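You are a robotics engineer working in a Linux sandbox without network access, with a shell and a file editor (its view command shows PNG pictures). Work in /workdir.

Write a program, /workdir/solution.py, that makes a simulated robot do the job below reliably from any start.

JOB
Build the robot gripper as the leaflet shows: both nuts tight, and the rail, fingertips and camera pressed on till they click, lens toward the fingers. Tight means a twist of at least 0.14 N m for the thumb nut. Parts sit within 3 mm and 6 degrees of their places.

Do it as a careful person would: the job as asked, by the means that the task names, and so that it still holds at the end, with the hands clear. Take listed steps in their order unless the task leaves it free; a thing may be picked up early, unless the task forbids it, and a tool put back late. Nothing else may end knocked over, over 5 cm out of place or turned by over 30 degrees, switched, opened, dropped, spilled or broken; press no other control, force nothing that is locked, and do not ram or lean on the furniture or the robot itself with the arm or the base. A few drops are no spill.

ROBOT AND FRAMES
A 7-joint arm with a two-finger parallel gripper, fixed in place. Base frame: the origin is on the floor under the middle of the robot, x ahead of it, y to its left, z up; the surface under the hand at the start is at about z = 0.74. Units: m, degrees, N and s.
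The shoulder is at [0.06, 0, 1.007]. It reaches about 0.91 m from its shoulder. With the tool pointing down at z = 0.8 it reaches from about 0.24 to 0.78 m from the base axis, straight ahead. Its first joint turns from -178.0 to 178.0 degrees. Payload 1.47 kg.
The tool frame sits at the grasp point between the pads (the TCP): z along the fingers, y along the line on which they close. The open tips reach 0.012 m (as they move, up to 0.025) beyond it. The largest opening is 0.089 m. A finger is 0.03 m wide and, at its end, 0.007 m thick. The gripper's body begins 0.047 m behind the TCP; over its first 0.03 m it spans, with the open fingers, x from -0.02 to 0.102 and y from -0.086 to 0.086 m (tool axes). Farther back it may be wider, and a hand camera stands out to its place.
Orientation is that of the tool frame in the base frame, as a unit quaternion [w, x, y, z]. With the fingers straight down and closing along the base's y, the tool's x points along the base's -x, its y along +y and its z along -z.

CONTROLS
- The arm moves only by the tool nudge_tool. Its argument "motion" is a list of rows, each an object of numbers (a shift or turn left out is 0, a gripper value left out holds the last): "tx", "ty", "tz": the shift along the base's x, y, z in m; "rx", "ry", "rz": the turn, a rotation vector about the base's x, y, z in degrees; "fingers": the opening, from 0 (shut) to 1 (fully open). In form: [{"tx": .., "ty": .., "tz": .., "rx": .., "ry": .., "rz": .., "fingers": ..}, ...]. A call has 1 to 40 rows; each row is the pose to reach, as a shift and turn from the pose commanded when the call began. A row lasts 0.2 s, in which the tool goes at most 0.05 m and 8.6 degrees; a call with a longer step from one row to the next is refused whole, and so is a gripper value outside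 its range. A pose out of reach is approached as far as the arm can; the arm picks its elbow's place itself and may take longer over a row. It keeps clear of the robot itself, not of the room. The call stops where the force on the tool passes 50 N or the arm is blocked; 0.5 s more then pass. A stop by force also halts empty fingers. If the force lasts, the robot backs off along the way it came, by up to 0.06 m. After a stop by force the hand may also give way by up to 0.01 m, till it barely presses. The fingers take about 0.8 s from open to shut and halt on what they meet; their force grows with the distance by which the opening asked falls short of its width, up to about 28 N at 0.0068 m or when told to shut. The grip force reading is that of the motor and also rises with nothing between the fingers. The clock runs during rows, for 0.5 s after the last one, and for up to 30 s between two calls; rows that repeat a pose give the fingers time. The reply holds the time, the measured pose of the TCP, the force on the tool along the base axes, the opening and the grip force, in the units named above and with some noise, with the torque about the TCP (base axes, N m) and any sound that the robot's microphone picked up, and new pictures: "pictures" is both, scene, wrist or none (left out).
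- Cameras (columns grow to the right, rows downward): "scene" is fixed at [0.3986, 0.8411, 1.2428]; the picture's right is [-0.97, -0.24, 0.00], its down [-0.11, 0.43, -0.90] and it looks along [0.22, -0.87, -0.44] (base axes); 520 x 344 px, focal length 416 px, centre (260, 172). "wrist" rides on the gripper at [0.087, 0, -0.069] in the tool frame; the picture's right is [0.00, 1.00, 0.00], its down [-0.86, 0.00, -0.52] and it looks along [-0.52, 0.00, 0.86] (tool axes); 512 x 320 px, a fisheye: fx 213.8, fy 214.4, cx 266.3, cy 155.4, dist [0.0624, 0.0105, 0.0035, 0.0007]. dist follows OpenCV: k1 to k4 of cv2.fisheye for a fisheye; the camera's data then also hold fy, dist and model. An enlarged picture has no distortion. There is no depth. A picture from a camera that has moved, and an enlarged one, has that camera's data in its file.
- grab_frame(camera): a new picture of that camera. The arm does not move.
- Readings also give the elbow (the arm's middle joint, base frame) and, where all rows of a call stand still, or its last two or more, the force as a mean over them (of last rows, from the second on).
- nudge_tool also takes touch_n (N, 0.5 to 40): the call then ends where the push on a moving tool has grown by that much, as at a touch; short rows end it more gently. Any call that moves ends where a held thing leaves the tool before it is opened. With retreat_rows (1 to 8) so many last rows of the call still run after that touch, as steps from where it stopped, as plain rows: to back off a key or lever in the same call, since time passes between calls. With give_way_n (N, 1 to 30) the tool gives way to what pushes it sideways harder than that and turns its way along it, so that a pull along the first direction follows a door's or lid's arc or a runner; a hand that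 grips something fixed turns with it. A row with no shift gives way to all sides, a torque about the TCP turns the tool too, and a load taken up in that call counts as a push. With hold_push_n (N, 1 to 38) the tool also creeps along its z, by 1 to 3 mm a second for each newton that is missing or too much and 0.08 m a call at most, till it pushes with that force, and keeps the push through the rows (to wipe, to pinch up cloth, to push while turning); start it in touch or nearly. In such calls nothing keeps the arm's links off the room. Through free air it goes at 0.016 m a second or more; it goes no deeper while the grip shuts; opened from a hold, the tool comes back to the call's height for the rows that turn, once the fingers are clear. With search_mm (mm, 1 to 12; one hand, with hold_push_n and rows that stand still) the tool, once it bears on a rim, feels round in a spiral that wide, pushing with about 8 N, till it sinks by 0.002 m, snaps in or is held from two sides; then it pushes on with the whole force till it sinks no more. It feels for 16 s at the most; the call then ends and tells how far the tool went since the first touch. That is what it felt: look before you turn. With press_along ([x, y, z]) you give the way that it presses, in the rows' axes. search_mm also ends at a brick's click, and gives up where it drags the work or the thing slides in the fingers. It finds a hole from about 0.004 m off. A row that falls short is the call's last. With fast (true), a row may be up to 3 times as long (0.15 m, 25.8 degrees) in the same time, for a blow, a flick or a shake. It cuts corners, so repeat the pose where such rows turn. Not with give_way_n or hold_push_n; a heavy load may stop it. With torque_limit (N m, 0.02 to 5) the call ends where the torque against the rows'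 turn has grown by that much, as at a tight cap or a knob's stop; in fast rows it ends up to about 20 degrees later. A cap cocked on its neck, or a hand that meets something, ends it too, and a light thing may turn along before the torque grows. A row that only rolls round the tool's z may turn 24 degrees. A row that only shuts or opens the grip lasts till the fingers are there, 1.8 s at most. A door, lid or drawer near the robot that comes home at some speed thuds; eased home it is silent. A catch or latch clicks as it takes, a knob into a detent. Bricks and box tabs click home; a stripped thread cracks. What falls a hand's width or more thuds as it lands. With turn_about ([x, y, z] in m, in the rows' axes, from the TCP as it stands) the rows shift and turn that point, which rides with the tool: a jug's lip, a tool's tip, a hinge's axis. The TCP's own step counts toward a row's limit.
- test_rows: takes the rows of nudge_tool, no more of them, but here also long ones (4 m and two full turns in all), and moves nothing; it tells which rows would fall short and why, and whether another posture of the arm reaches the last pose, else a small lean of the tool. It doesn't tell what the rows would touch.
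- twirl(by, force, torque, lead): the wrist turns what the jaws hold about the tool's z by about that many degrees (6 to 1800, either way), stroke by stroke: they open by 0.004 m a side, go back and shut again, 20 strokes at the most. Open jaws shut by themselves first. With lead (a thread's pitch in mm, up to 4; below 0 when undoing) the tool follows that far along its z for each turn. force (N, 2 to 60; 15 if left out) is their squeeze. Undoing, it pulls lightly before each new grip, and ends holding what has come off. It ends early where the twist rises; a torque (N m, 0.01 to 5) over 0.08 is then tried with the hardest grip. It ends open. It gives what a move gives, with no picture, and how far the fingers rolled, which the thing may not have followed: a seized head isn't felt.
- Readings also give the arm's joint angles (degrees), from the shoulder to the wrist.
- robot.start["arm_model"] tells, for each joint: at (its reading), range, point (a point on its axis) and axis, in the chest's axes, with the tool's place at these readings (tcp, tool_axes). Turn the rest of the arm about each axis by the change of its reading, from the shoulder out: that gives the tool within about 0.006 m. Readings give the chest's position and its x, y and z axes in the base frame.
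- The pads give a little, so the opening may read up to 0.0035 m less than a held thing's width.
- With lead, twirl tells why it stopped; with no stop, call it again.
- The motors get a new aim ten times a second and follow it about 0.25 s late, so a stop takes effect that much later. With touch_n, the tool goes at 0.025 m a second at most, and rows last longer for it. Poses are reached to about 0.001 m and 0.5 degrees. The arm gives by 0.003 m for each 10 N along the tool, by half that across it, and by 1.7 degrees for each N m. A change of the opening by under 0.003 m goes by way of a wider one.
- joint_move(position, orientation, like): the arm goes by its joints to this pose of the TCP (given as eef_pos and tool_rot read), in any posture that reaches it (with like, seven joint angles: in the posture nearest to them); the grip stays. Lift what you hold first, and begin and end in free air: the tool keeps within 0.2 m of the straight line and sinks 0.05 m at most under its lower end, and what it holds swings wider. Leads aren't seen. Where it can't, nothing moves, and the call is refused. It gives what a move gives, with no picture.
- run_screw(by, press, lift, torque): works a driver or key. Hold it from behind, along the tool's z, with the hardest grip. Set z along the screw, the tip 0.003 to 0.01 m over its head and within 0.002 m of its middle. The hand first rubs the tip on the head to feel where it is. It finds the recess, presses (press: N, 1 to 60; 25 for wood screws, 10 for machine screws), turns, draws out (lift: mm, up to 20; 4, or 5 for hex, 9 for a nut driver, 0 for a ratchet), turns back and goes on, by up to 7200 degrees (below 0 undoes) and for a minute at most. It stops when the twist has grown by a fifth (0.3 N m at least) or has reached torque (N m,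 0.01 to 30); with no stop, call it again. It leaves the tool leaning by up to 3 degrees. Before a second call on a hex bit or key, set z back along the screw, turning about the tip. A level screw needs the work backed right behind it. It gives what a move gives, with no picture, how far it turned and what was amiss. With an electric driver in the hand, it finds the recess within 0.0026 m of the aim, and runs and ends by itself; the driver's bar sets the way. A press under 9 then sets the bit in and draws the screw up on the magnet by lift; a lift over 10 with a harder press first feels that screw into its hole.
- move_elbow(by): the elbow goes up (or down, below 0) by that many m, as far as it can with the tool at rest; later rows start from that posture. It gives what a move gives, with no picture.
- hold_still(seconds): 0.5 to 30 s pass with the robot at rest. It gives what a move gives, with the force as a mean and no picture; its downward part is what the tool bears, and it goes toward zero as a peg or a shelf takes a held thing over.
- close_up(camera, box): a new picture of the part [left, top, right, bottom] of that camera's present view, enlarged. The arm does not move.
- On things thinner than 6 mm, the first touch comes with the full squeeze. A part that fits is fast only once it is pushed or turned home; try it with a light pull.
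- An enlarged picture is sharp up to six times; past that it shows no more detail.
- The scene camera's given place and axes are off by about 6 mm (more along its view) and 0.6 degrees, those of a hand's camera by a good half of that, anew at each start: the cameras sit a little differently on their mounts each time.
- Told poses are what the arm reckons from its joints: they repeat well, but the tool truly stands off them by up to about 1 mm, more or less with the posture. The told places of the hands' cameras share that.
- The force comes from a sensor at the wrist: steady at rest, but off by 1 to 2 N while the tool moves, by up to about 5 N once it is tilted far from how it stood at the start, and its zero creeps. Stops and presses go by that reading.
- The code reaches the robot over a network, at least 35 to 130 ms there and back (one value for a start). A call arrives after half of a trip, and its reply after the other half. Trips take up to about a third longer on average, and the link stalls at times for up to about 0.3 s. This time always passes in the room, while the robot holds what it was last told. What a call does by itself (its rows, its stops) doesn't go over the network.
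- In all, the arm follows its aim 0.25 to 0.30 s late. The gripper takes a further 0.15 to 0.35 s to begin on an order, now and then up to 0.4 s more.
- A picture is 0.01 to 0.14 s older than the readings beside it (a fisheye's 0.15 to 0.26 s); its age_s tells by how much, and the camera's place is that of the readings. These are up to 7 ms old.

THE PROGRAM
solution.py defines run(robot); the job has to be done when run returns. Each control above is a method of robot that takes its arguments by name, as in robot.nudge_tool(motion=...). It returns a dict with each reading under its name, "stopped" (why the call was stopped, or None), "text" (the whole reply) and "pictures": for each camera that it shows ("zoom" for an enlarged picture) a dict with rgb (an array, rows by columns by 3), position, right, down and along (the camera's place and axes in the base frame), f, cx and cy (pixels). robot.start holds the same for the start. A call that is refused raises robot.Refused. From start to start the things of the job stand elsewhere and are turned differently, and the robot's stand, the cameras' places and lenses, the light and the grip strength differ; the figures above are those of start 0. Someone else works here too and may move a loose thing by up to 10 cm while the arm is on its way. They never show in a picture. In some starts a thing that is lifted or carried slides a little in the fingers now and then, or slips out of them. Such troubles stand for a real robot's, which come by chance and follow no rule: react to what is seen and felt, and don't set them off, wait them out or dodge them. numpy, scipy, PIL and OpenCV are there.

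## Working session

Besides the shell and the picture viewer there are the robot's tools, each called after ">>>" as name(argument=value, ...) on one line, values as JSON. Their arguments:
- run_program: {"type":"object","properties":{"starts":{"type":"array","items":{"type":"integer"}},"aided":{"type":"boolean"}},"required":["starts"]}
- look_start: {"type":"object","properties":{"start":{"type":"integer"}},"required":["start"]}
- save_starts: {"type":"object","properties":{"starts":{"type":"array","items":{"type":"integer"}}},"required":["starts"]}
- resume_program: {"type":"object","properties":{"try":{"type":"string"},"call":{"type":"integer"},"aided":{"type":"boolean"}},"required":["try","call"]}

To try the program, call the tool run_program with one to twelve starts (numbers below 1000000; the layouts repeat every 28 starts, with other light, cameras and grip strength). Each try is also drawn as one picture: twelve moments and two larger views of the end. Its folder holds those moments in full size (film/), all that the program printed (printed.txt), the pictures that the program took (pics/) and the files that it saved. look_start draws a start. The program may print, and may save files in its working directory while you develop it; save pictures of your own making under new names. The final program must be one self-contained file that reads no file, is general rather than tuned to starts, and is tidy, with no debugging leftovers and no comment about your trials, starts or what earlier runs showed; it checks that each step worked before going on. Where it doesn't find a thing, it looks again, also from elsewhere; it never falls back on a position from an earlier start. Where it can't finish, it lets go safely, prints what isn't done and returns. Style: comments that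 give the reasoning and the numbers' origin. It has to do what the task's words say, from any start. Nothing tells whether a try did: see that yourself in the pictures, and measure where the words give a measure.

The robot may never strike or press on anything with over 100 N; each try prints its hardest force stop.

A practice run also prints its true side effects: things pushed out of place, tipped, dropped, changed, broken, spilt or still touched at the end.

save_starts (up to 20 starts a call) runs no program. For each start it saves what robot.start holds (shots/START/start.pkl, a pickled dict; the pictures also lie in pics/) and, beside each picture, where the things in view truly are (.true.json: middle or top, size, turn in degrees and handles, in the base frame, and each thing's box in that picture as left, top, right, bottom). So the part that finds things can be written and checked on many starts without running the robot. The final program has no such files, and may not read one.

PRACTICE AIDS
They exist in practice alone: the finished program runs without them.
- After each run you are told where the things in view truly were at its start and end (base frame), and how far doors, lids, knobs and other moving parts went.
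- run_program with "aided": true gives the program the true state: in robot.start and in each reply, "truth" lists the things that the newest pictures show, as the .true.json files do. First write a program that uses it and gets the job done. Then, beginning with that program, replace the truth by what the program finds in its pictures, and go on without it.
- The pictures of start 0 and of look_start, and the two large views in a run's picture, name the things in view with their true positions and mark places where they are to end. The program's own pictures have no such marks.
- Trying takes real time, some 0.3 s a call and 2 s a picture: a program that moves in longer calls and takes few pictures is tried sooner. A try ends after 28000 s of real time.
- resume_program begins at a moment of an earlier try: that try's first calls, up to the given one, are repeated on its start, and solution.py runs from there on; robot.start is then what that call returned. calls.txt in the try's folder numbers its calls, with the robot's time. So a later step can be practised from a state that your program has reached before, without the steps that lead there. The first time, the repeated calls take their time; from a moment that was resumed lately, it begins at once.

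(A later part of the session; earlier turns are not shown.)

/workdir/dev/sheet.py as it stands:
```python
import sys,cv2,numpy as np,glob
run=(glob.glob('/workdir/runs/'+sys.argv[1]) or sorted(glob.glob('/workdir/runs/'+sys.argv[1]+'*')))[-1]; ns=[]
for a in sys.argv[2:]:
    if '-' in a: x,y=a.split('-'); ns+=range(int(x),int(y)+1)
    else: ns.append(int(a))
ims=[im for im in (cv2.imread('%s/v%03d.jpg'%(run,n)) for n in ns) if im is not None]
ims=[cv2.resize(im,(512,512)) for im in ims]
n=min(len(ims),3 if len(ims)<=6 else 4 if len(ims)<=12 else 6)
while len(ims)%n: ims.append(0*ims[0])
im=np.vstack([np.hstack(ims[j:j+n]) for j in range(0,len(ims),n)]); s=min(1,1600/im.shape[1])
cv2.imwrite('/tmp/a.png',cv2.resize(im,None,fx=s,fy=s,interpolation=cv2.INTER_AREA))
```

```bash
cd /workdir && grep -n -A1 -E "#(12[5-8]|189|19[1-6]|199|20[0-2]) " runs/019_start18/trace.txt | grep -E "j \[|#" | cut -c1-120; python dev/sheet.py 019_start18 17-21 23-26 28-30
```

```text
181:  #125 t254 move_elbow by=0.2 -> went[ 0.2 -0.5  0.4] z1036.5 F[-0.5 -0.2 -0.1] gap0.0
182-     j [-66.3, 16.2, 89.4, 102.4, 152.7, -54.3, -148.8] [0.03, -0.1, 0.01]
183:  #126 t256 6r d[-33.6 -12.4 -58.5] f1.00  -> went[-33.7 -12.7 -58.4] z978.1 F[ 0.2 -0.5  0.4] gap88.5
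184-     j [-67.1, 24.4, 93.3, 111.9, 143.7, -56.1, -146.1] [0.06, 0.03, 0.02]
185:  #127 t257 6r d[-0.1 -0.2 82. ]  -> went[-0.5  0.  81.8] z1059.9 F[ 0.1 -0.5 -0.2] gap88.5
186-     j [-89.4, 26.5, 120.7, 113.0, 139.2, -57.1, -142.1] [0.07, -0.03, 0.05]
187:  #128 t263 joint_move position=[0.45783753520760523, 0.041536677526464526, 1.06] orientation=[0.0, 0.99864754493740
188-     j [3.4, -15.3, 2.2, 117.5, 0.4, 78.0, -0.5] [0.08, 0.0, 0.0]
285:  #189 t696 8r d[26.8 50.7 -0.2] f0.42  -> went[27.  50.8 -0.3] z822.6 F[ 0.7 -0.1 -0.9] gap37.2
287:  #191 t699 14r d[-17.2 -32.1 -42.1] touch_n=4 -> went[-17.5 -32.6 -41.7] z780.9 F[ 1.  -0.9 -0.9] gap37.2
288:  #192 t700 1r d[0. 0. 0.] f0.00  -> went[0.1 0.  0.2] z781.1 F[ 1.  -1.  -0.4] gap28.0
290:  #193 t706 22r d[-26.8   0.7  12.6]  -> went[-26.4   1.2  11.7] z792.8 F[ 1.1 -0.8 -0.1] gap28.0
291-     j [27.3, 20.2, -18.1, 132.1, -115.7, 26.6, 149.8] [0.09, 0.11, -0.02]
292:  #194 t708 10r d[-69.6  -4.  266.8]  -> went[-70.5  -4.1 267.7] z1060.5 F[ 0.4 -0.5 -0.7] gap28.0
293:  #195 t710 joint_move position=[0.4592609103519054, 0.02430484447528456, 1.06] orientation=[0.0, 0.9995379622304906
294-     j [3.3, -15.3, 0.1, 117.5, 0.1, 77.9, -0.1] [0.09, 0.02, -0.01]
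295:  #196 t713 12r d[ 119.2    7.  -266.5]  -> went[ 119.2    7.6 -266.4] z793.4 F[ 1.3 -0.6 -0.6] gap28.0
296-     j [-7.8, 19.7, 18.2, 133.8, -116.8, 36.4, 143.4] [0.04, 0.09, -0.05]
304:  #199 t718 5r d[-59.1  41.3   1.9]  -> went[-59.   41.8   1.6] z795.9 F[ 1.2 -0.9 -0.8] gap28.0
305-     j [-4.1, 12.6, 22.1, 142.1, -104.5, 36.9, 141.8] [0.07, 0.09, -0.02]
306:  #200 t721 10r d[-13.5  -1.8 263.8]  -> went[-13.2  -2.  264.1] z1060.0 F[ 0.2 -0.8 -0.8] gap28.0
307:  #201 t723 joint_move position=[0.45500044222616104, 0.0630448304077126, 1.06] orientation=[0.0, 0.9968703791279492
308-     j [8.8, -15.5, 0.0, 117.7, 0.2, 77.6, -0.1] [-0.03, 0.04, -0.02]
309:  #202 t726 12r d[  62.9   10.  -263.8]  -> went[  62.9   10.7 -264. ] z796.0 F[ 1.1 -1.2 -0.7] gap28.0
310-     j [-8.7, 12.9, 26.7, 142.2, -105.1, 37.7, 141.5] [0.09, 0.08, 0.0]
```

View /tmp/a.png

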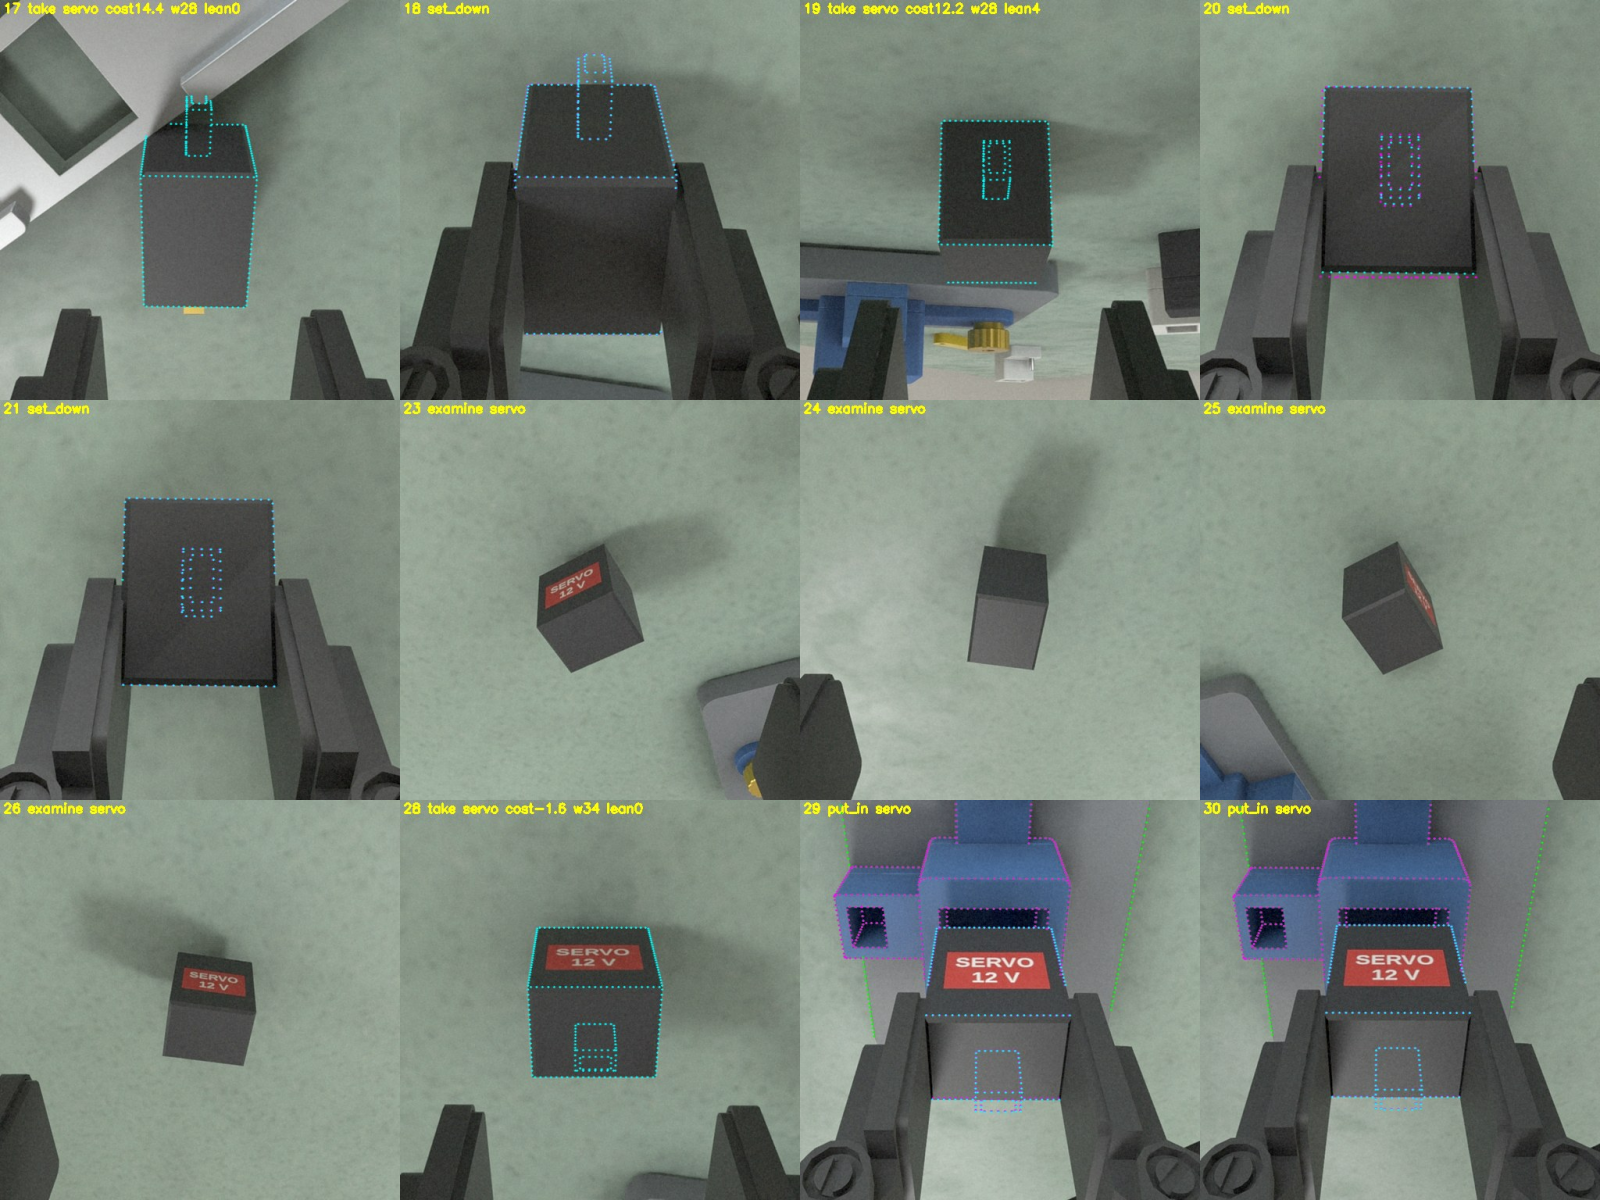

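```bash
cd /workdir && cat src/c_view.py src/g_tumbled.py
```

```text
# ---------------------------------------------------------------------------
# Pictures, and fitting a solid's edges to them
# ---------------------------------------------------------------------------

# The hand camera in the tool frame as the data sheet gives it: right, down, along, place.
NOMINAL_MOUNT = pose(np.array([[0, 1, 0], [-0.8559, 0, -0.5172], [-0.5172, 0, 0.8559]]).T, (0.0868, 0, -0.0688))


class View:
    """An enlarged (distortion-free) picture of the hand camera, taken with the TCP at a given place."""

    def __init__(self, picture, tcp, mount):
        # A picture's axes are given to more places than the tool's own reading.
        axes = Rotation.from_matrix(np.c_[picture['right'], picture['down'], picture['along']]).as_matrix()
        self.tool = pose(axes @ NOMINAL_MOUNT[:3, :3].T, tcp)
        self.f, self.middle = picture['f'], np.array([picture['cx'], picture['cy']]) - 0.5
        self.size = np.array(picture['rgb'].shape[1::-1])
        # On a logarithmic scale an edge is as strong in shadow as in full light.
        self.log = np.log(picture['rgb'].astype(np.float32) + 12)
        self.blurred = {}
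        self.place(mount)

    def place(self, mount):
        self.camera = self.tool @ mount
        self.eye = self.camera[:3, 3]

    def level(self, point, height):
        """A point found at a wrong height shows that the camera's distance is off. Mend that; returns the shift."""
        shift = self.onto(self.project(point), height) - point
        self.place(inverse(self.tool) @ shifted(self.camera, shift))
        return shift

    def project(self, points):
        local = (points - self.eye) @ self.camera[:3, :3]
        depth = np.maximum(local[..., 2:], 0.01)
        return local[..., :2] / depth * self.f + self.middle

    def sight(self, pixels):
        rays = (np.asarray(pixels, float) - self.middle) / self.f
        return np.concatenate([rays, np.ones_like(rays[..., :1])], -1) @ self.camera[:3, :3].T

    def onto(self, pixels, height):
        way = self.sight(pixels)
        return self.eye + way * (height - self.eye[2]) / np.minimum(way[..., 2:], -0.05)

    def within(self, pixels, margin=3):
        return ((pixels > margin) & (pixels < self.size - 1 - margin)).all(-1)

    def smooth(self, sigma):
        if sigma not in self.blurred:
            self.blurred[sigma] = cv2.GaussianBlur(self.log, (0, 0), sigma)
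        return self.blurred[sigma]


def lookup(image, pixels):
    flat = pixels.reshape(-1, pixels.shape[-2], 2).astype(np.float32)
    values = cv2.remap(image, flat, None, cv2.INTER_LINEAR, borderMode=cv2.BORDER_REPLICATE)
    return values.reshape(pixels.shape[:-1] + image.shape[2:])


def contrast(step):
    """The size of a step in log colour. A change of hue counts more: shadows and gloss have little."""
    grey = step.mean(-1, keepdims=True)
    return np.sqrt(grey[..., 0] ** 2 + 2.0 * ((step - grey) ** 2).sum(-1))


def seen_edges(view, group, motion, others):
    """The edge points of a moved group that the view should show, with their directions and worth.

    The points are given as they stood before the motion. An outline is worth more than an edge
    between two faces of one colour, which the light may hide.
    """
    placed = [(solid, motion @ T) for solid, T in group]
    rows = []
    for (solid, T), (_, before) in zip(placed, group):
        eye = apply(inverse(T), view.eye)
        front, outline = solid.facing(eye)
        front &= view.within(view.project(apply(T, solid.points)))
        # An edge that points at the camera has no length to be seen.
        front &= np.abs((unit(eye - solid.points) * solid.tangents).sum(1)) < 0.95
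        rows.append(np.c_[apply(before, solid.points[front]), solid.tangents[front] @ before[:3, :3].T,
                          np.where(outline[front], 1.0, 0.4)])
    rows = np.vstack(rows)
    for solid, T in [*placed, *others]:
        back = inverse(T)
        rows = rows[~solid.hides(apply(back @ motion, rows[:, :3]), apply(back, view.eye))]
    return rows[:, :3], rows[:, 3:6], rows[:, 6]


def match_edges(view, points, tangents, reach):
    """Look across each projected edge point, up to reach (m) either way, for the picture's edge.

    Returns how far off it lies (m), along which direction in space, and a weight for its clearness.
    """
    pixels = view.project(points)
    along = unit(view.project(points + MM * tangents) - pixels)
    normal = along[:, ::-1] * (1, -1)
    span = max(2.5, reach * view.f / np.median(np.linalg.norm(points - view.eye, axis=1)))
    stride = max(0.5, span / 16)
    offsets = np.arange(-math.ceil(span / stride) - 2, math.ceil(span / stride) + 3) * stride
    image = view.smooth(1.0 if stride < 1.5 else 2.0)
    line = pixels[:, None] + offsets[:, None] * normal[:, None]
    profile = sum(lookup(image, line + k * along[:, None]) for k in (-2, 0, 2)) / 3
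    slope = contrast(profile[:, 2:] - profile[:, :-2]) / (2 * min(stride, 1.5))
    left, mid, right = slope[:, :-2], slope[:, 1:-1], slope[:, 2:]
    offsets = offsets[2:-2]
    peak = (mid >= left) & (mid > right)
    merit = peak * mid / (mid + 0.03) * np.exp(-(offsets / span) ** 2)
    rows, best = np.arange(len(points)), merit.argmax(1)
    a, b, c = left[rows, best], mid[rows, best], right[rows, best]
    offset = offsets[best] + stride * np.clip((a - c) / np.minimum(2 * (a - 2 * b + c), -1e-9), -0.5, 0.5)
    # Picture grain alone makes slopes of about 0.006 a pixel.
    weight = peak[rows, best] * np.clip((b - 0.006) / 0.02, 0, 1)
    across = np.c_[normal, -(normal * (pixels - view.middle)).sum(1) / view.f] @ view.camera[:3, :3].T
    depth = (points - view.eye) @ view.camera[:3, 2]
    return offset * depth / view.f / np.linalg.norm(across, axis=1), unit(across), weight


class Fit(collections.namedtuple('Fit', 'motion borne expected')):
    """A motion, and how many edge points the pictures bear out after it, of how many that they should show."""

    @property
    def share(self):
        return self.borne / max(self.expected, 1)

    @property
    def evidence(self):
        return self.borne - 0.5 * self.expected


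UNITS = np.repeat([MM, math.radians(1)], 3)
FINE = (2, 1.2, 0.8, 0.5, 0.5)


def fit(views, group, frame, doubt, reaches, others=()):
    """Move a rigid group of (solid, pose) pairs till its edges lie on those of the pictures.

    doubt says how far the group may be off, along (mm) and about (degrees) the axes of frame.
    reaches (mm) say how far each round looks for the edges. The others may hide some of them.
    """
    about, axes = frame[:3, 3], np.kron(np.eye(2), frame[:3, :3])
    prior = axes @ np.diag((np.array(doubt) * UNITS) ** -2.0) @ axes.T
    motion, total, since = np.eye(4), np.zeros(6), math.inf
    size = max(np.linalg.norm(apply(T, solid.centre) - about) + solid.radius for solid, T in group)
    for reach in np.array(reaches) * MM:
        if since > 2 * MM:
            seen, since = [seen_edges(view, group, motion, others) for view in views], 0
        normal, slope, borne, expected = prior.copy(), -prior @ total, 0, 0
        for view, (points, tangents, worth) in zip(views, seen):
            if len(points) < 4:
                continue
            points = apply(motion, points)
            off, across, weight = match_edges(view, points, tangents @ motion[:3, :3].T, reach)
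            pixel = np.linalg.norm(points - view.eye, axis=1) / view.f
            borne += worth @ ((np.abs(off) < np.maximum(0.4 * MM, pixel)) * np.minimum(1, 2 * weight))
            expected += worth.sum()
            # An edge is found to about 0.1 mm, but neighbours err alike, so a picture counts as 60 points.
            weight = weight / (1 + (off / np.maximum(0.4 * reach, pixel)) ** 2) ** 2
            weight *= min(1, 60 / len(points)) / np.maximum(0.1 * MM, 0.4 * pixel) ** 2
            rows = np.c_[across, np.cross(points - about, across)]
            normal += rows.T @ (rows * weight[:, None])
            slope += rows.T @ (weight * off)
        step = np.linalg.solve(normal, slope)
        motion, total, about = twisted(motion, step, about), total + step, about + step[:3]
        since += np.linalg.norm(step[:3]) + size * np.linalg.norm(step[3:])
    return Fit(motion, borne, expected)


def wide_fit(views, group, frame, doubt, others=()):
    """A fit that may have far to go. Edges that run side by side can trap it, so a poor one starts anew from around."""
    reaches = (max(3, 1.2 * max(doubt[:3])), 3, *FINE)
    best = fit(views, group, frame, doubt, reaches, others)
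    for step in np.vstack([np.diag(doubt), -np.diag(doubt)]):
        if best.share < 0.88 and np.abs(step).max() >= 2:
            start = frame @ twisted(np.eye(4), 1.5 * step * UNITS, np.zeros(3)) @ inverse(frame)
            result = fit(views, [(solid, start @ T) for solid, T in group], start @ frame, doubt, reaches, others)
            if result.share > best.share + 0.04 and result.borne > best.borne:
                best = result._replace(motion=result.motion @ start)
    return best


# ---------------------------------------------------------------------------
# Finding a part that fell on the work, and may lie in any pose
# ---------------------------------------------------------------------------

RANDOM = np.random.default_rng(0)
RIGHT_TURNS = Rotation.create_group('O').as_matrix()
# Edges are sorted by their direction in the picture into so many classes.
SLANTS = 8


@functools.cache
def aspects(kind):
    """A kind as it looks from all round: the directions, and for each 32 edge points, their tangents and their worth."""
    ways, rows, worths = unit(RANDOM.normal(size=(500, 3))), [], []
    for eye in kind.centre + 0.25 * ways:
        front, outline = kind.facing(eye)
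        worth = (front & ~kind.hides(kind.points, eye)) * np.where(outline, 1.0, 0.4)
        worth *= np.linalg.norm(np.cross(unit(eye - kind.points), kind.tangents), axis=1)
        rows.append(np.searchsorted(np.cumsum(worth), (np.arange(32) + 0.5) / 32 * worth.sum()))
        worths.append(worth.sum())
    return ways, kind.points[rows] - kind.centre, kind.tangents[rows], worths / np.mean(worths)


class Clues:
    """What a scan shows of a kind, beyond what the known things explain."""

    def __init__(self, scan, kind, known):
        self.view, self.kind = scan.view, kind
        view, image = scan.view, scan.view.smooth(1.0)
        across, down = (cv2.Sobel(image, -1, *way, scale=1 / 8) for way in ((1, 0), (0, 1)))
        angles = np.arange(SLANTS) * math.pi / SLANTS
        slopes = np.array([contrast(math.cos(a) * down - math.sin(a) * across) for a in angles])
        slope, slant = 1e4 * slopes.max(0), slopes.argmax(0)
        edges = cv2.Canny(*(np.int16(slope * way[slant]) for way in (-np.sin(angles), np.cos(angles))), 80, 160, L2gradient=True)
        points, tangents, _ = seen_edges(view, known, np.eye(4), [])
        pixels, slants = self.on_picture(points, tangents)
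        self.distances, clear = [], scan.open.copy()
        for other, T in known:
            if other is LEAFLET:
                clear &= scan.silhouette(other, T) == 0
        for k in range(SLANTS):
            near = np.isin((np.arange(SLANTS) - k + 1) % SLANTS, (0, 1, 2))
            explained = np.zeros_like(edges)
            explained[tuple(pixels[::-1, near[slants]])] = 1
            fresh = (edges > 0) & near[slant] & (cv2.dilate(explained, np.ones((7, 7))) == 0) & np.kron(clear, np.ones((2, 2), bool))
            self.distances.append(cv2.distanceTransform(np.uint8(~fresh), cv2.DIST_L2, 3))
        self.distances = np.array(self.distances)
        # The kind's colour speaks for it, but less where a known thing has that colour too.
        self.colour = clear * (0.6 * scan.coloured(kind.colour) + 0.4 * scan.unexplained(kind, known))
        # What lies beyond the picture is looked up on its border.
        self.colour[[0, -1]] = self.colour[:, [0, -1]] = 0
        self.distances[:, [0, -1]] = self.distances[..., [0, -1]] = math.inf

    def pixels(self, points):
        return np.moveaxis(np.clip(self.view.project(points) + 0.5, 0, self.view.size - 1).astype(int), -1, 0)

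    def on_picture(self, points, tangents):
        x, y = np.moveaxis(self.view.project(points + MM * tangents) - self.view.project(points), -1, 0)
        return self.pixels(points), np.rint(np.arctan2(y, x) * SLANTS / math.pi).astype(int) % SLANTS

    def score(self, rots, middles, reach):
        """How well the picture speaks for each of many poses, where edges count up to reach (px) away."""
        ways, points, tangents, worths = aspects(self.kind)
        nearest = (((self.view.eye - middles)[:, None] @ rots)[:, 0] @ ways.T).argmax(1)
        turned = rots.transpose(0, 2, 1)
        (x, y), slants = self.on_picture(points[nearest] @ turned + middles[:, None], tangents[nearest] @ turned)
        edges = np.maximum(0, 1 - self.distances[slants, y, x] / reach).mean(1)
        x, y = self.pixels(self.kind.inner @ turned + middles[:, None]) // 2
        return edges * np.sqrt(worths[nearest]) + 0.6 * self.colour[y, x].mean(1)


def likely_poses(clues, kind, spots, spread):
    """The poses within spread of the spots that the clues speak for most, bred from a crowd of random ones."""
    def scores_of(rots, middles, reach):
        return sum(clue.score(rots, middles, reach) for clue in clues)

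    # The first crowd shows where the part may be, and the second gathers there.
    middles = RANDOM.choice(spots, 20000) + RANDOM.uniform(-1, 1, (20000, 3)) * spread
    best = np.argsort(-scores_of(Rotation.random(len(middles), RANDOM).as_matrix(), middles, 20))
    middles = np.repeat(middles[best[:1000]], 20, 0) + RANDOM.normal(size=middles.shape) * 5 * MM
    rots = Rotation.random(len(middles), RANDOM).as_matrix()
    scores = scores_of(rots, middles, 16)
    # A turn about one of the part's own axes moves its edges by so much for each radian.
    levers = np.sqrt(kind.radius ** 2 - ((kind.high - kind.low) / 2) ** 2)
    for count, reach, rounds in ((3000, 14, 8), (1500, 10, 12), (600, 7, 20), (300, 5, 30), (150, 3, 30)):
        best = np.argsort(-scores)[:count]
        rots, middles = rots[best], middles[best]
        scores = scores_of(rots, middles, reach)
        for _ in range(rounds):
            size = reach * RANDOM.choice((0.05, 0.15, 0.4), (count, 1)) * MM
            new_rots = rots @ Rotation.from_rotvec(RANDOM.normal(size=(count, 3)) * 1.5 * size / levers).as_matrix()
            # Turned by right angles, a part often fills much the same space.
            new_rots = new_rots @ np.where(RANDOM.random((count, 1, 1)) < 0.25, RANDOM.choice(RIGHT_TURNS, count), np.eye(3))
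            new_middles = middles + RANDOM.normal(size=(count, 3)) * size
            new_scores = scores_of(new_rots, new_middles, reach)
            better = new_scores > scores
            rots[better], middles[better], scores[better] = new_rots[better], new_middles[better], new_scores[better]
    poses = []
    for k in np.argsort(-scores):
        T = pose(rots[k], middles[k] - rots[k] @ kind.centre)
        if len(poses) < 10 and not any(alike(kind, T, other) for other in poses):
            poses.append(T)
    return poses


def fallen_pose(scans, kind, known, guesses, spot, spread):
    """The best pose for a part within spread of a spot, as a fit whose motion is that pose."""
    views, clues = [scan.view for scan in scans], [Clues(scan, kind, known) for scan in scans]

    def refined(T, method, *reaches):
        T = method(views, [(kind, T)], T @ pose(at=kind.centre), (4, 4, 4, 9, 9, 9), *reaches, known).motion @ T
        # The pictures disagree by a millimetre, so each is judged after a small fit of its own.
        fits = [fit([scan.view], [(kind, T)], T, (1, 1, 1, 0.1, 0.1, 0.1), (2, 1.2, 1), [scan.hand, *known]) for scan in scans]
        clash = np.mean([other.occupies(apply(inverse(U) @ T, kind.inner + kind.centre)) for other, U in known], 1).sum()
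        return Fit(T, sum(result.borne for result in fits) * (1 - clash), sum(result.expected for result in fits))

    found = []
    for _ in range(3):
        found += [refined(T, fit, (3, 3, 2, 2, 1.2, 1)) for T in guesses + likely_poses(clues, kind, [spot], spread)]
        found += [refined(result.motion, wide_fit) for result in sorted(found, key=lambda f: -f.evidence)[:2]]
        best = max(found, key=lambda result: result.evidence)
        if best.share > 0.82:
            break
        # A poor fit is mostly on the right spot, but the wrong way round.
        guesses, spot, spread = kind.flipped(best.motion), apply(best.motion, kind.centre), 0.02
    return best
```

```bash
cd /workdir && cat src/g_find.py; sed -n 60,202p src/a_geom.py
```

```text
# ---------------------------------------------------------------------------
# Finding things: colour gives the spot, the silhouette the turn, the edges the pose
# ---------------------------------------------------------------------------

# Each colour against the table's beside it, in log units: red, blue, and the range of brightness.
TINTS = {'red': (1.05, 0.03, -1.5, 0.3), 'orange': (0.69, -0.68, -1.3, 0.4), 'blue': (-0.25, 0.52, -1.8, 0.3),
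         'yellow': (0.30, -1.27, -1.1, 0.4), 'brass': (0.33, -0.74, -1.2, 0.5), 'green': (-0.43, -0.38, -1.4, 0.3),
         'wood': (0.35, -0.31, -0.9, 0.5), 'black': (0.12, 0.10, -3.0, -0.5), 'slate': (0.10, 0.12, -0.8, 0.35),
         'grey': (0.10, 0.12, -0.9, 0.45), 'steel': (0.11, 0.09, -0.8, 0.8), 'white': (0.13, 0.06, -1.0, 1.0),
         'paper': (0.17, 0.01, -0.7, 1.0)}


def green_of(views):
    """The table's hue under this light: the commonest among the greener half of the pictures."""
    hues = np.vstack([hue(view.smooth(2.0)[::8, ::8]).reshape(-1, 2) for view in views])
    return commonest(hues[hues.sum(1) <= np.median(hues.sum(1))])


class Scan:
    """A view at half size, with each pixel's colour taken against that of the table around it."""

    def __init__(self, view, green, gap):
        self.view, self.hand = view, (hand_shadow(gap), view.tool)
        log = cv2.resize(view.smooth(1.0), None, fx=0.5, fy=0.5, interpolation=cv2.INTER_AREA)
        image = np.dstack([hue(log), log.mean(-1)])
        self.size = np.array(image.shape[1::-1])
        self.ground = view.onto(np.indices(self.size).T * 2 + 0.5, TABLE_Z)
        back = inverse(view.tool)
        self.open = ~self.hand[0].hides(apply(back, self.ground.reshape(-1, 3)), apply(back, view.eye))
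        self.open = self.open.reshape(image.shape[:2])
        bare = np.linalg.norm(image[..., :2] - green, axis=-1) < 0.08
        for _ in range(2):
            weight = cv2.erode((bare & self.open).astype(np.float32), np.ones((5, 5))) + 1e-6
            sums = np.dstack([image * weight[..., None], weight])
            sums = cv2.blur(cv2.blur(sums, (61, 61)), (61, 61)) + 0.01 * sums.mean((0, 1))
            self.tint = image - sums[..., :3] / sums[..., 3:]
            bare = (np.linalg.norm(self.tint[..., :2], axis=-1) < 0.06) & (np.abs(self.tint[..., 2]) < 0.7)
        self.bare = bare & self.open

    def coloured(self, colour):
        """Where the colour shows. Shade takes up to 40 % off a hue's strength."""
        *own, dark, bright = TINTS[colour]
        own, hues = np.array(own), self.tint[..., :2]
        strength = np.clip(hues @ own / (own @ own), 0.6 if own @ own > 0.1 else 1, 1.1)
        near = np.linalg.norm(hues - strength[..., None] * own, axis=-1) < 0.075 + 0.08 * np.linalg.norm(own)
        return near & (self.tint[..., 2] > dark) & (self.tint[..., 2] < bright) & self.open & ~self.bare

    def silhouette(self, solid, T, corner=(0, 0), size=None, hollows=False):
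        """A mask of the solid, or of those of its hollows that go right through it."""
        mask = np.zeros((self.size if size is None else size)[::-1], np.uint8)
        for prism in solid.prisms:
            if (prism.colour is None and prism.low == 0 and prism.high < 0.01) if hollows else prism.colour:
                pixels = (self.view.project(apply(T, prism.corners())) - 0.5) / 2 - corner
                cv2.fillConvexPoly(mask, cv2.convexHull((pixels * 8).astype(np.int32)), 1, shift=3)
        return mask

    def fill(self, kind, T):
        """Pixel counts: of the kind's colour, of bare table and in all, within the silhouette and just round it."""
        mask = self.silhouette(kind, T)
        inside = cv2.erode(mask, np.ones((3, 3))) > self.silhouette(kind, T, hollows=True)
        ring = cv2.dilate(mask, np.ones((11, 11))) > cv2.dilate(mask, np.ones((5, 5)))
        fields = np.array([self.coloured(kind.colour), self.bare, self.open])
        return np.array([fields[:, inside].sum(1), fields[:, ring].sum(1)])

    def shows(self, kind, T):
        """The share of a thing that is in the picture and clear of the hand."""
        pixels = (self.view.project(apply(T, kind.points)) / 2).astype(int)
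        x, y = pixels[self.view.within(pixels * 2)].T
        return self.open[y, x].sum() / len(pixels)

    def unexplained(self, kind, known):
        """Where the kind's colour shows, and no known thing of a like colour is."""
        mask = self.coloured(kind.colour)
        for other, T in known:
            if np.linalg.norm(np.subtract(TINTS[other.colour][:2], TINTS[kind.colour][:2])) < 0.6 or other is LEAFLET:
                mask &= cv2.dilate(self.silhouette(other, T), np.ones((3, 3))) == 0
        return mask

    def guesses(self, kind, rests, known, floor):
        """Rough poses for the kind at each patch of its colour that no known thing explains.

        floor tells the height at which a thing would lie at a given point, or None off the table.
        """
        mask = cv2.morphologyEx(np.uint8(self.unexplained(kind, known)), cv2.MORPH_OPEN, np.ones((3, 3)))
        field = mask.astype(np.float32) - self.bare
        _, _, boxes, middles = cv2.connectedComponentsWithStats(mask)
        for (left, top, width, height, area), middle in zip(boxes[1:], middles[1:]):
            level = floor(self.view.onto(middle * 2 + 0.5, TABLE_Z + 0.01))
            if level is not None:
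                patch = (np.array([left, top]), np.array([width, height]), area, middle)
                found = [g for rest in rests for g in self.turned(kind, shifted(rest, level * UP), patch, field)]
                found.sort(key=lambda g: -g[0])
                yield [T for score, T in found[:6 + 2 * len(rests)] if score > max(0.4, found[0][0] - 0.2)]

    def turned(self, kind, rest, patch, field):
        """For each turn of a resting kind, the place where its silhouette covers the patch best."""
        corner, extent, area, middle = patch
        height = apply(rest, kind.centre)[2]
        seed = self.view.onto(middle * 2 + 0.5, height)
        half = int(0.65 * self.view.f * kind.radius / ((seed - self.view.eye) @ self.view.camera[:3, 2])) + 4
        if half > 200:
            return
        middle, size = middle.round().astype(int), np.array([2 * half + 1] * 2)
        slack = np.maximum(extent // 2, half // 2)
        around = cv2.warpAffine(field, np.c_[np.eye(2), half + slack - middle], size + 2 * slack, flags=cv2.INTER_NEAREST)
        upright = sum(np.allclose(rest[2, :3], (rest @ twin)[2, :3], atol=0.01) for twin in kind.twins)
        for yaw in np.arange(0, 360 / upright, 7.5 if kind.radius > 0.06 else 15):
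            T = pose(turn('z', yaw)) @ rest
            T = shifted(T, seed - apply(T, kind.centre))
            inside = self.silhouette(kind, T, middle - half, size)
            if not 0.3 * inside.sum() < area < 8 * inside.sum():
                continue
            ring = cv2.dilate(inside, np.ones((7, 7))) - inside
            match = cv2.matchTemplate(around, inside - np.float32(0.4) * ring, cv2.TM_CCORR)
            _, best, _, where = cv2.minMaxLoc(match)
            there = self.view.onto((middle + where - slack) * 2 + 0.5, height)
            yield best / (inside.sum() + 0.4 * ring.sum()), shifted(T, there - seed)


def settled(views, kind, T, others, shift=8, reaches=(6, 4, 3, 2, 1.2, 1)):
    """Fit a thing that lies on a level surface of known height."""
    result = fit(views, [(kind, T)], pose(at=apply(T, kind.centre)), (shift, shift, 0.02, 0.02, 0.02, 1.5 * shift),
                 reaches, others)
    return result.motion @ T, result


def merit(scans, kind, T, known):
    """How well the scans bear out a thing in this pose, from 0 to 1.

    Its edges must be there, its colour must fill it and not go on beyond it, and one scan must show most of it.
    """
    (own, bare, whole), (beyond, _, ring) = sum(scan.fill(kind, T) for scan in scans)
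    fits = [settled([scan.view], kind, T, [scan.hand, *known], 2, (2, 1.2, 1))[1] for scan in scans]
    borne = sum(result.borne for result in fits)
    if whole < 20 or borne < 12:
        return 0.0
    share = borne / sum(result.expected for result in fits)
    colour = min(1, (own - 2 * bare) / (0.8 * whole)) - max(0, 1.5 * beyond / ring - 0.15)
    return math.sqrt(share * max(0, colour)) * min(1, max(scan.shows(kind, T) for scan in scans) / 0.8)


def sightings(scans, kind, rests, known, floor):
    """The places where the scans show a thing of this kind, as (merit, pose), the best first."""
    found = []
    for scan in scans:
        for guesses in scan.guesses(kind, rests, known, floor):
            fits = [settled([scan.view], kind, T, [scan.hand]) for T in guesses]
            for T, result in sorted(fits, key=lambda f: -f[1].share * f[1].borne ** 0.25)[:4]:
                if result.share > 0.3 and not any(alike(kind, T, other) for _, other in found):
                    showing = [s for s in scans if s.shows(kind, T) > 0.2]
                    T, _ = settled([s.view for s in showing], kind, T, known, 3, (3, 2, 2))
                    found.append((merit(showing or [scan], kind, T, known), T))
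    found.sort(key=lambda f: -f[0])
    return [f for k, f in enumerate(found) if all(apart(kind, f[1], T) > 0.6 * kind.radius for _, T in found[:k])]


def alike(kind, A, B):
    return apart(kind, A, B) < 0.003 and min(angle_between(A @ twin, B) for twin in kind.twins) < 8


def apart(kind, A, B):
    return np.linalg.norm(apply(A, kind.centre) - apply(B, kind.centre))


def table_points(scans):
    """Points of the table that the scans show bare."""
    patches = [cv2.erode(scan.bare.astype(np.uint8), np.ones((7, 7)))[::3, ::3] > 0 for scan in scans]
    return np.vstack([scan.ground[::3, ::3][patch] for scan, patch in zip(scans, patches)])[:, :2]


def leaflet_places(scans):
    """The leaflet's pose, from the longest straight border of paper and table that is no table edge.

    Where not all of its lower edge was seen, there is a pose for each end that it may have.
    """
    border = []
    for scan in scans:
        paper = cv2.morphologyEx(scan.coloured('paper').astype(np.uint8), cv2.MORPH_OPEN, np.ones((2, 2)))
        table = cv2.morphologyEx(scan.bare.astype(np.uint8), cv2.MORPH_OPEN, np.ones((5, 5)))
        border.append(scan.ground[(paper > 0) & (cv2.dilate(table, np.ones((5, 5))) > 0)][:, :2])
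    border = np.unique((np.vstack(border) / 0.003).round(), axis=0) * 0.003
    hull = ConvexHull(table_points(scans)).equations
    inner = border[(border @ hull[:, :2].T + hull[:, 2]).max(1) < -0.02]
    if len(inner) < 60:
        return []
    ways = np.array([turn('z', a)[:2, 0] for a in np.arange(-100, 100, 0.5)])
    bins = np.arange(0.5, 1.2, 0.003)
    votes = np.array([np.convolve(np.histogram(inner @ way, bins)[0], (1, 1, 1), 'same') for way in ways])
    k, n = np.unravel_index(votes.argmax(), votes.shape)
    back, along = ways[k], ways[k][::-1] * (1, -1)
    edge = border[np.abs(border @ back - bins[n] - 0.0015) < 0.005]
    marks = np.sort(edge @ along)
    held = np.searchsorted(marks, marks + 0.425) - np.arange(len(marks))
    first, last = marks[held.argmax()], marks[held.argmax() + held.max() - 1]
    if last - first < 0.15:
        return []
    return [pose(turn('z', heading(along)), (*(back * np.median(edge @ back) + along * middle), TABLE_Z))
            for middle in (first + 0.21, last - 0.21)]

def angle_between(A, B):
    cosine = (np.trace(A[:3, :3].T @ B[:3, :3]) - 1) / 2
    return math.degrees(math.acos(min(1.0, max(-1.0, cosine))))


def heading(vector):
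    return math.degrees(math.atan2(vector[1], vector[0]))


def unit(v):
    return v / (np.linalg.norm(v, axis=-1, keepdims=True) + 1e-12)


# ---------------------------------------------------------------------------
# Solids: unions of convex prisms, with prisms cut out of them. Sizes in mm.
# ---------------------------------------------------------------------------

def rect(width, depth, radius=0.0, at=(0, 0), steps=4):
    """Outline of a rectangle with round corners, counter-clockwise."""
    points = []
    for k, (sx, sy) in enumerate(((1, 1), (-1, 1), (-1, -1), (1, -1))):
        for a in np.radians(90 * k + np.linspace(0, 90, steps + 1 if radius else 1)):
            p = (at[0] + sx * (width / 2 - radius) + radius * math.cos(a),
                 at[1] + sy * (depth / 2 - radius) + radius * math.sin(a))
            if not points or min(math.dist(p, points[-1]), math.dist(p, points[0])) > 1e-6:
                points.append(p)
    return points


def disc(diameter, at=(0, 0), steps=4):
    return rect(diameter, diameter, diameter / 2, at, steps)


class Prism:
    """A convex outline drawn out along an axis; without a colour it is a hollow."""
    AXES = {'z': (0, 1, 2), 'y': (0, 2, 1), 'x': (1, 2, 0)}

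    def __init__(self, outline, low, high, colour=None, axis='z'):
        self.outline = np.array(outline, float) * MM
        self.low, self.high, self.colour = low * MM, high * MM, colour
        self.frame = np.eye(3)[list(self.AXES[axis])]
        self.sides = np.roll(self.outline, -1, 0) - self.outline
        self.normals = unit(self.sides[:, ::-1] * (1, -1))
        self.offsets = (self.normals * self.outline).sum(1)

    def contains(self, points):
        local = points @ self.frame.T
        inside = (local[:, 2] > self.low) & (local[:, 2] < self.high)
        inside[inside] = (local[inside, :2] @ self.normals.T < self.offsets).all(1)
        return inside

    def corners(self):
        return np.vstack([np.c_[self.outline, np.full(len(self.outline), h)]
                          for h in (self.low, self.high)]) @ self.frame

    def edges(self):
        """Each edge as its two ends, the normals of its two faces, and whether it is rounded."""
        for i, (p, side, n) in enumerate(zip(self.outline, self.sides, self.normals)):
            before = self.normals[i - 1]
            yield np.array([(*p, self.low), (*p, self.high), (*before, 0), (*n, 0)]) @ self.frame, before @ n > 0.9
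            for h, way in ((self.low, -1), (self.high, 1)):
                yield np.array([(*p, h), (*(p + side), h), (0, 0, way), (*n, 0)]) @ self.frame, False


class Solid:
    """A shape with what vision and planning need: edge points, surface points and a voxel grid."""

    def __init__(self, prisms, spacing=1.5, voxel=0.5):
        self.prisms, self.voxel = prisms, voxel * MM
        self.corners = np.vstack([p.corners() for p in prisms if p.colour])
        self.low, self.high = self.corners.min(0), self.corners.max(0)
        self.centre = (self.low + self.high) / 2
        self.radius = np.linalg.norm(self.high - self.low) / 2
        self.sample_edges(spacing * MM)
        self.grid = None

    def material(self, points):
        """For each point the number of the prism that fills it, or -1."""
        which = np.full(len(points), -1)
        for k, prism in enumerate(self.prisms):
            which[prism.contains(points)] = k if prism.colour else -1
        return which

    def sample_edges(self, spacing):
        rows = []
        for prism in self.prisms:
            for (a, b, n1, n2), rounded in prism.edges():
                count = max(1, round(np.linalg.norm(b - a) / spacing))
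                rows += [(*(a + (b - a) * (k + 0.5) / count), *unit(b - a), *n1, *n2, rounded)
                         for k in range(count)]
        rows = np.array(rows)
        # Two faces part the space round an edge into four wedges. It is a true
        # edge of the solid where one or three of them are filled.
        point, n1, n2 = rows[:, :3], rows[:, 6:9], rows[:, 9:12]
        outward, across = unit(n1 + n2), unit(n1 - n2)
        probes = (-outward, -across, across, outward)
        filled = np.stack([self.material(point + 0.05 * MM * way) >= 0 for way in probes], 1)
        keep = filled.sum(1) % 2 == 1
        self.points, self.tangents = point[keep], rows[keep, 3:6]
        self.n1, self.n2, self.rounded, self.filled = n1[keep], n2[keep], rows[keep, 12] > 0, filled[keep]

    def facing(self, eye):
        """Which edge points face the eye (given in the solid's frame), and which of them are outline."""
        sight = eye - self.points
        wedge = 2 * ((sight * self.n1).sum(1) > 0) + ((sight * self.n2).sum(1) > 0)
        rows = np.arange(len(wedge))
        front = ~self.filled[rows, wedge]
        outline = front & ~self.filled[rows, 3 - wedge]
        return np.where(self.rounded, outline, front), outline

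    def voxels(self):
        if self.grid is None:
            axes = [np.arange(a + self.voxel / 2, b, self.voxel) for a, b in zip(self.low, self.high)]
            grid = np.zeros([len(a) for a in axes], bool)
            for prism in self.prisms:
                order = prism.frame.argmax(1)
                u, v, w = (axes[k] for k in order)
                # Half a voxel is shaved off, so that a line of sight along a face stays free.
                shave = self.voxel * (0.5 if prism.colour else -0.5)
                plane = np.stack(np.meshgrid(u, v, indexing='ij'), -1)
                inside = (plane @ prism.normals.T < prism.offsets - shave).all(-1)
                block = inside[..., None] & (w > prism.low + shave) & (w < prism.high - shave)
                grid[block.transpose(np.argsort(order))] = bool(prism.colour)
            self.grid = np.pad(grid, 1)
        return self.grid

    def occupies(self, points):
        grid = self.voxels()
        index = np.clip(((points - self.low) / self.voxel + 1).astype(int), 0, np.array(grid.shape) - 1)
        return grid[index[..., 0], index[..., 1], index[..., 2]]

    def hides(self, points, eye):
        """Which of the points (in the solid's frame) it hides from the eye."""
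        way = unit(eye - points) + 1e-9
        a, b = (self.low - points) / way, (self.high - points) / way
        near = np.maximum(np.minimum(a, b).max(1), self.voxel)
        far = np.minimum(np.maximum(a, b).min(1), np.linalg.norm(eye - points, axis=1))
        hidden = far > near
        if hidden.any():
            along = near[hidden, None] + (far - near)[hidden, None] * np.linspace(0, 1, 28) ** 1.5
            hidden[hidden] = self.occupies(points[hidden, None] + along[..., None] * way[hidden, None]).any(1)
        return hidden
```

```bash
cd /workdir && cat dev/vlib.py dev/slib.py dev/t_tumble.py dev/drops.py; python dev/sheet.py 019_start18 55-60
```

```text
from scenes import *
def vload(run,n):
    d=pickle.load(open((glob.glob(f'/workdir/runs/{run}') or sorted(glob.glob(f'/workdir/runs/{run}*')))[-1]+'/v%03d.pkl'%n,'rb'))
    v=View(d['pic'],d['tcp'],d['mount']); v.gap=d['gap']; v.pic=d['pic']; v.stage=d['stage']; st=d['state']
    th=[]
    for t in st['things']:
        x=Thing(KINDS[t['kind']],t['pose']); vars(x).update(t,kind=x.kind); th.append(x)
    held=th[st['held']] if st['held'] is not None else None
    if held: held.pose=v.tool@held.hold
    v.things,v.held,v.built,v.green=th,held,{n:th[k] for n,k in st['built'].items()},st['green']
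    v.hand=(hand_shadow(v.gap),v.tool)
    return v
from vlib import *
class FakeArm:
    gap=FULL_GAP; sounds=[]
def sload(run,n):
    d=pickle.load(open(f'/workdir/runs/{run}/state{n}.pkl','rb'))
    s=Scene.__new__(Scene); s.arm=FakeArm(); s.arm.mount=d['mount']; s.arm.lens=d['lens']; s.table=Table.__new__(Table); vars(s.table).update(d['table'])
    def mk(t):
        x=Thing(KINDS[t['kind']],t['pose']); vars(x).update(t,kind=x.kind); return x
    s.things=[mk(t) for t in d['things']]; s.lost=[mk(t) for t in d['lost']]; s.held=None; s.green=d['green']; s.calibrated=True
    s.blocked,s.failed=[],collections.defaultdict(list); s.cells=np.array(list(itertools.product(np.arange(0, 1.05, 0.02), np.arange(-1, 1, 0.02), [TABLE_Z])))
    b=Builder.__new__(Builder); b.scene=s; b.arm=s.arm; b.built={n:s.things[k] for n,k in d['built'].items()}; b.given_up=0
    return b
from drops import *
D=drops(); sel=[int(a) for a in sys.argv[1:]] or range(len(D)); ims=[]
for k in sel:
    r,name,vs=D[k]; kind=KINDS[name]; views=[vload(r,n) for n in vs]; t0=time.time()
    st=pickle.load(open(f'/workdir/runs/{r}/v{vs[0]:03d}.pkl','rb'))['state']; hint=apply(st['lost'][-1]['pose'],kind.centre)
    known=[(t.kind,t.pose) for t in views[0].things]
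    sh=[]
    for v in views:
        work=[(t.kind,t.pose) for t in v.things if t.built]; fr=work[0][1]
        res=wide_fit([v],work,fr,(2,2,1,.2,.2,.7),[v.hand]); sh.append((res.share,np.linalg.norm(apply(res.motion,fr[:3,3])-fr[:3,3])*1e3))
        if os.environ.get('R') and res.share>.5: v.place(inverse(v.tool)@inverse(res.motion)@v.camera)
    if os.environ.get('V'): print(np.round(sh,2).tolist())
    scans=[Scan(v,v.green,v.gap) for v in views]
    f=fallen_pose(scans,kind,known,[],np.r_[hint[:2],(TABLE_Z+hint[2])/2],np.array([.11,.11,(hint[2]-TABLE_Z)/2+.02])); T=f.motion; s=f.share
    pickle.dump((T,s),open(f'/tmp/tumpose{k}.pkl','wb'))
    print(k,r[-2:],name,'%.0fs e%.0f s%.2f'%(time.time()-t0,f.evidence,s),(apply(T,kind.centre)*1e3).round(),flush=True)
    for v in views[:2]:
        im=(255*(v.pic['rgb'][:,:,::-1]/255.)**.7).astype(np.uint8).copy(); im=cv2.resize(im,None,fx=2,fy=2)
        for u in v.project(seen_edges(v,[(kind,T)],np.eye(4),known)[0]): cv2.circle(im,tuple(((u*2+.5)*16).astype(int)),20,(255,0,255),-1,cv2.LINE_AA,4)
        c=v.project(apply(T,kind.centre))*2; h=max(70,1.3*2*v.f*kind.radius/np.linalg.norm(apply(T,kind.centre)-v.eye))
        im=cv2.resize(cv2.getRectSubPix(im,(int(2*h),int(2*h)),tuple(map(float,c))),(160,160),interpolation=cv2.INTER_AREA)
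        cv2.putText(im,f'{k} {s:.2f}',(2,12),0,.45,(0,255,255),1); cv2.imwrite(f'/tmp/tum_{k:02d}_{len(ims)%2}.png',im); ims.append(im)
from vlib import *
import re
def drops():
    out=[]
    for d in sorted(glob.glob('/workdir/runs/018_*')):
        for m in re.finditer(r'DROP (?:first |second )?(\w+) (\d+) (\d+)', open(d+'/printed.txt').read()):
            if int(m[3])-int(m[2])>=2: out.append((os.path.basename(d),m[1],list(range(int(m[2]),int(m[3])+1))))
    return out
if __name__=='__main__':
    ims=[]
    for k,(r,n,vs) in enumerate(drops()):
        v=vload(r,vs[0]); im=(255*(v.pic['rgb'][:,:,::-1]/255.)**.7).astype(np.uint8); im=cv2.resize(im,(280,280),interpolation=cv2.INTER_AREA)
        cv2.putText(im,f'{k} {r[-2:]} {n}',(4,16),0,.55,(0,255,255),2); ims.append(im)
    while len(ims)%6: ims.append(ims[0]*0)
    cv2.imwrite('/tmp/a.png',np.vstack([np.hstack(ims[i:i+6]) for i in range(0,len(ims),6)])); print(len(drops()))
```

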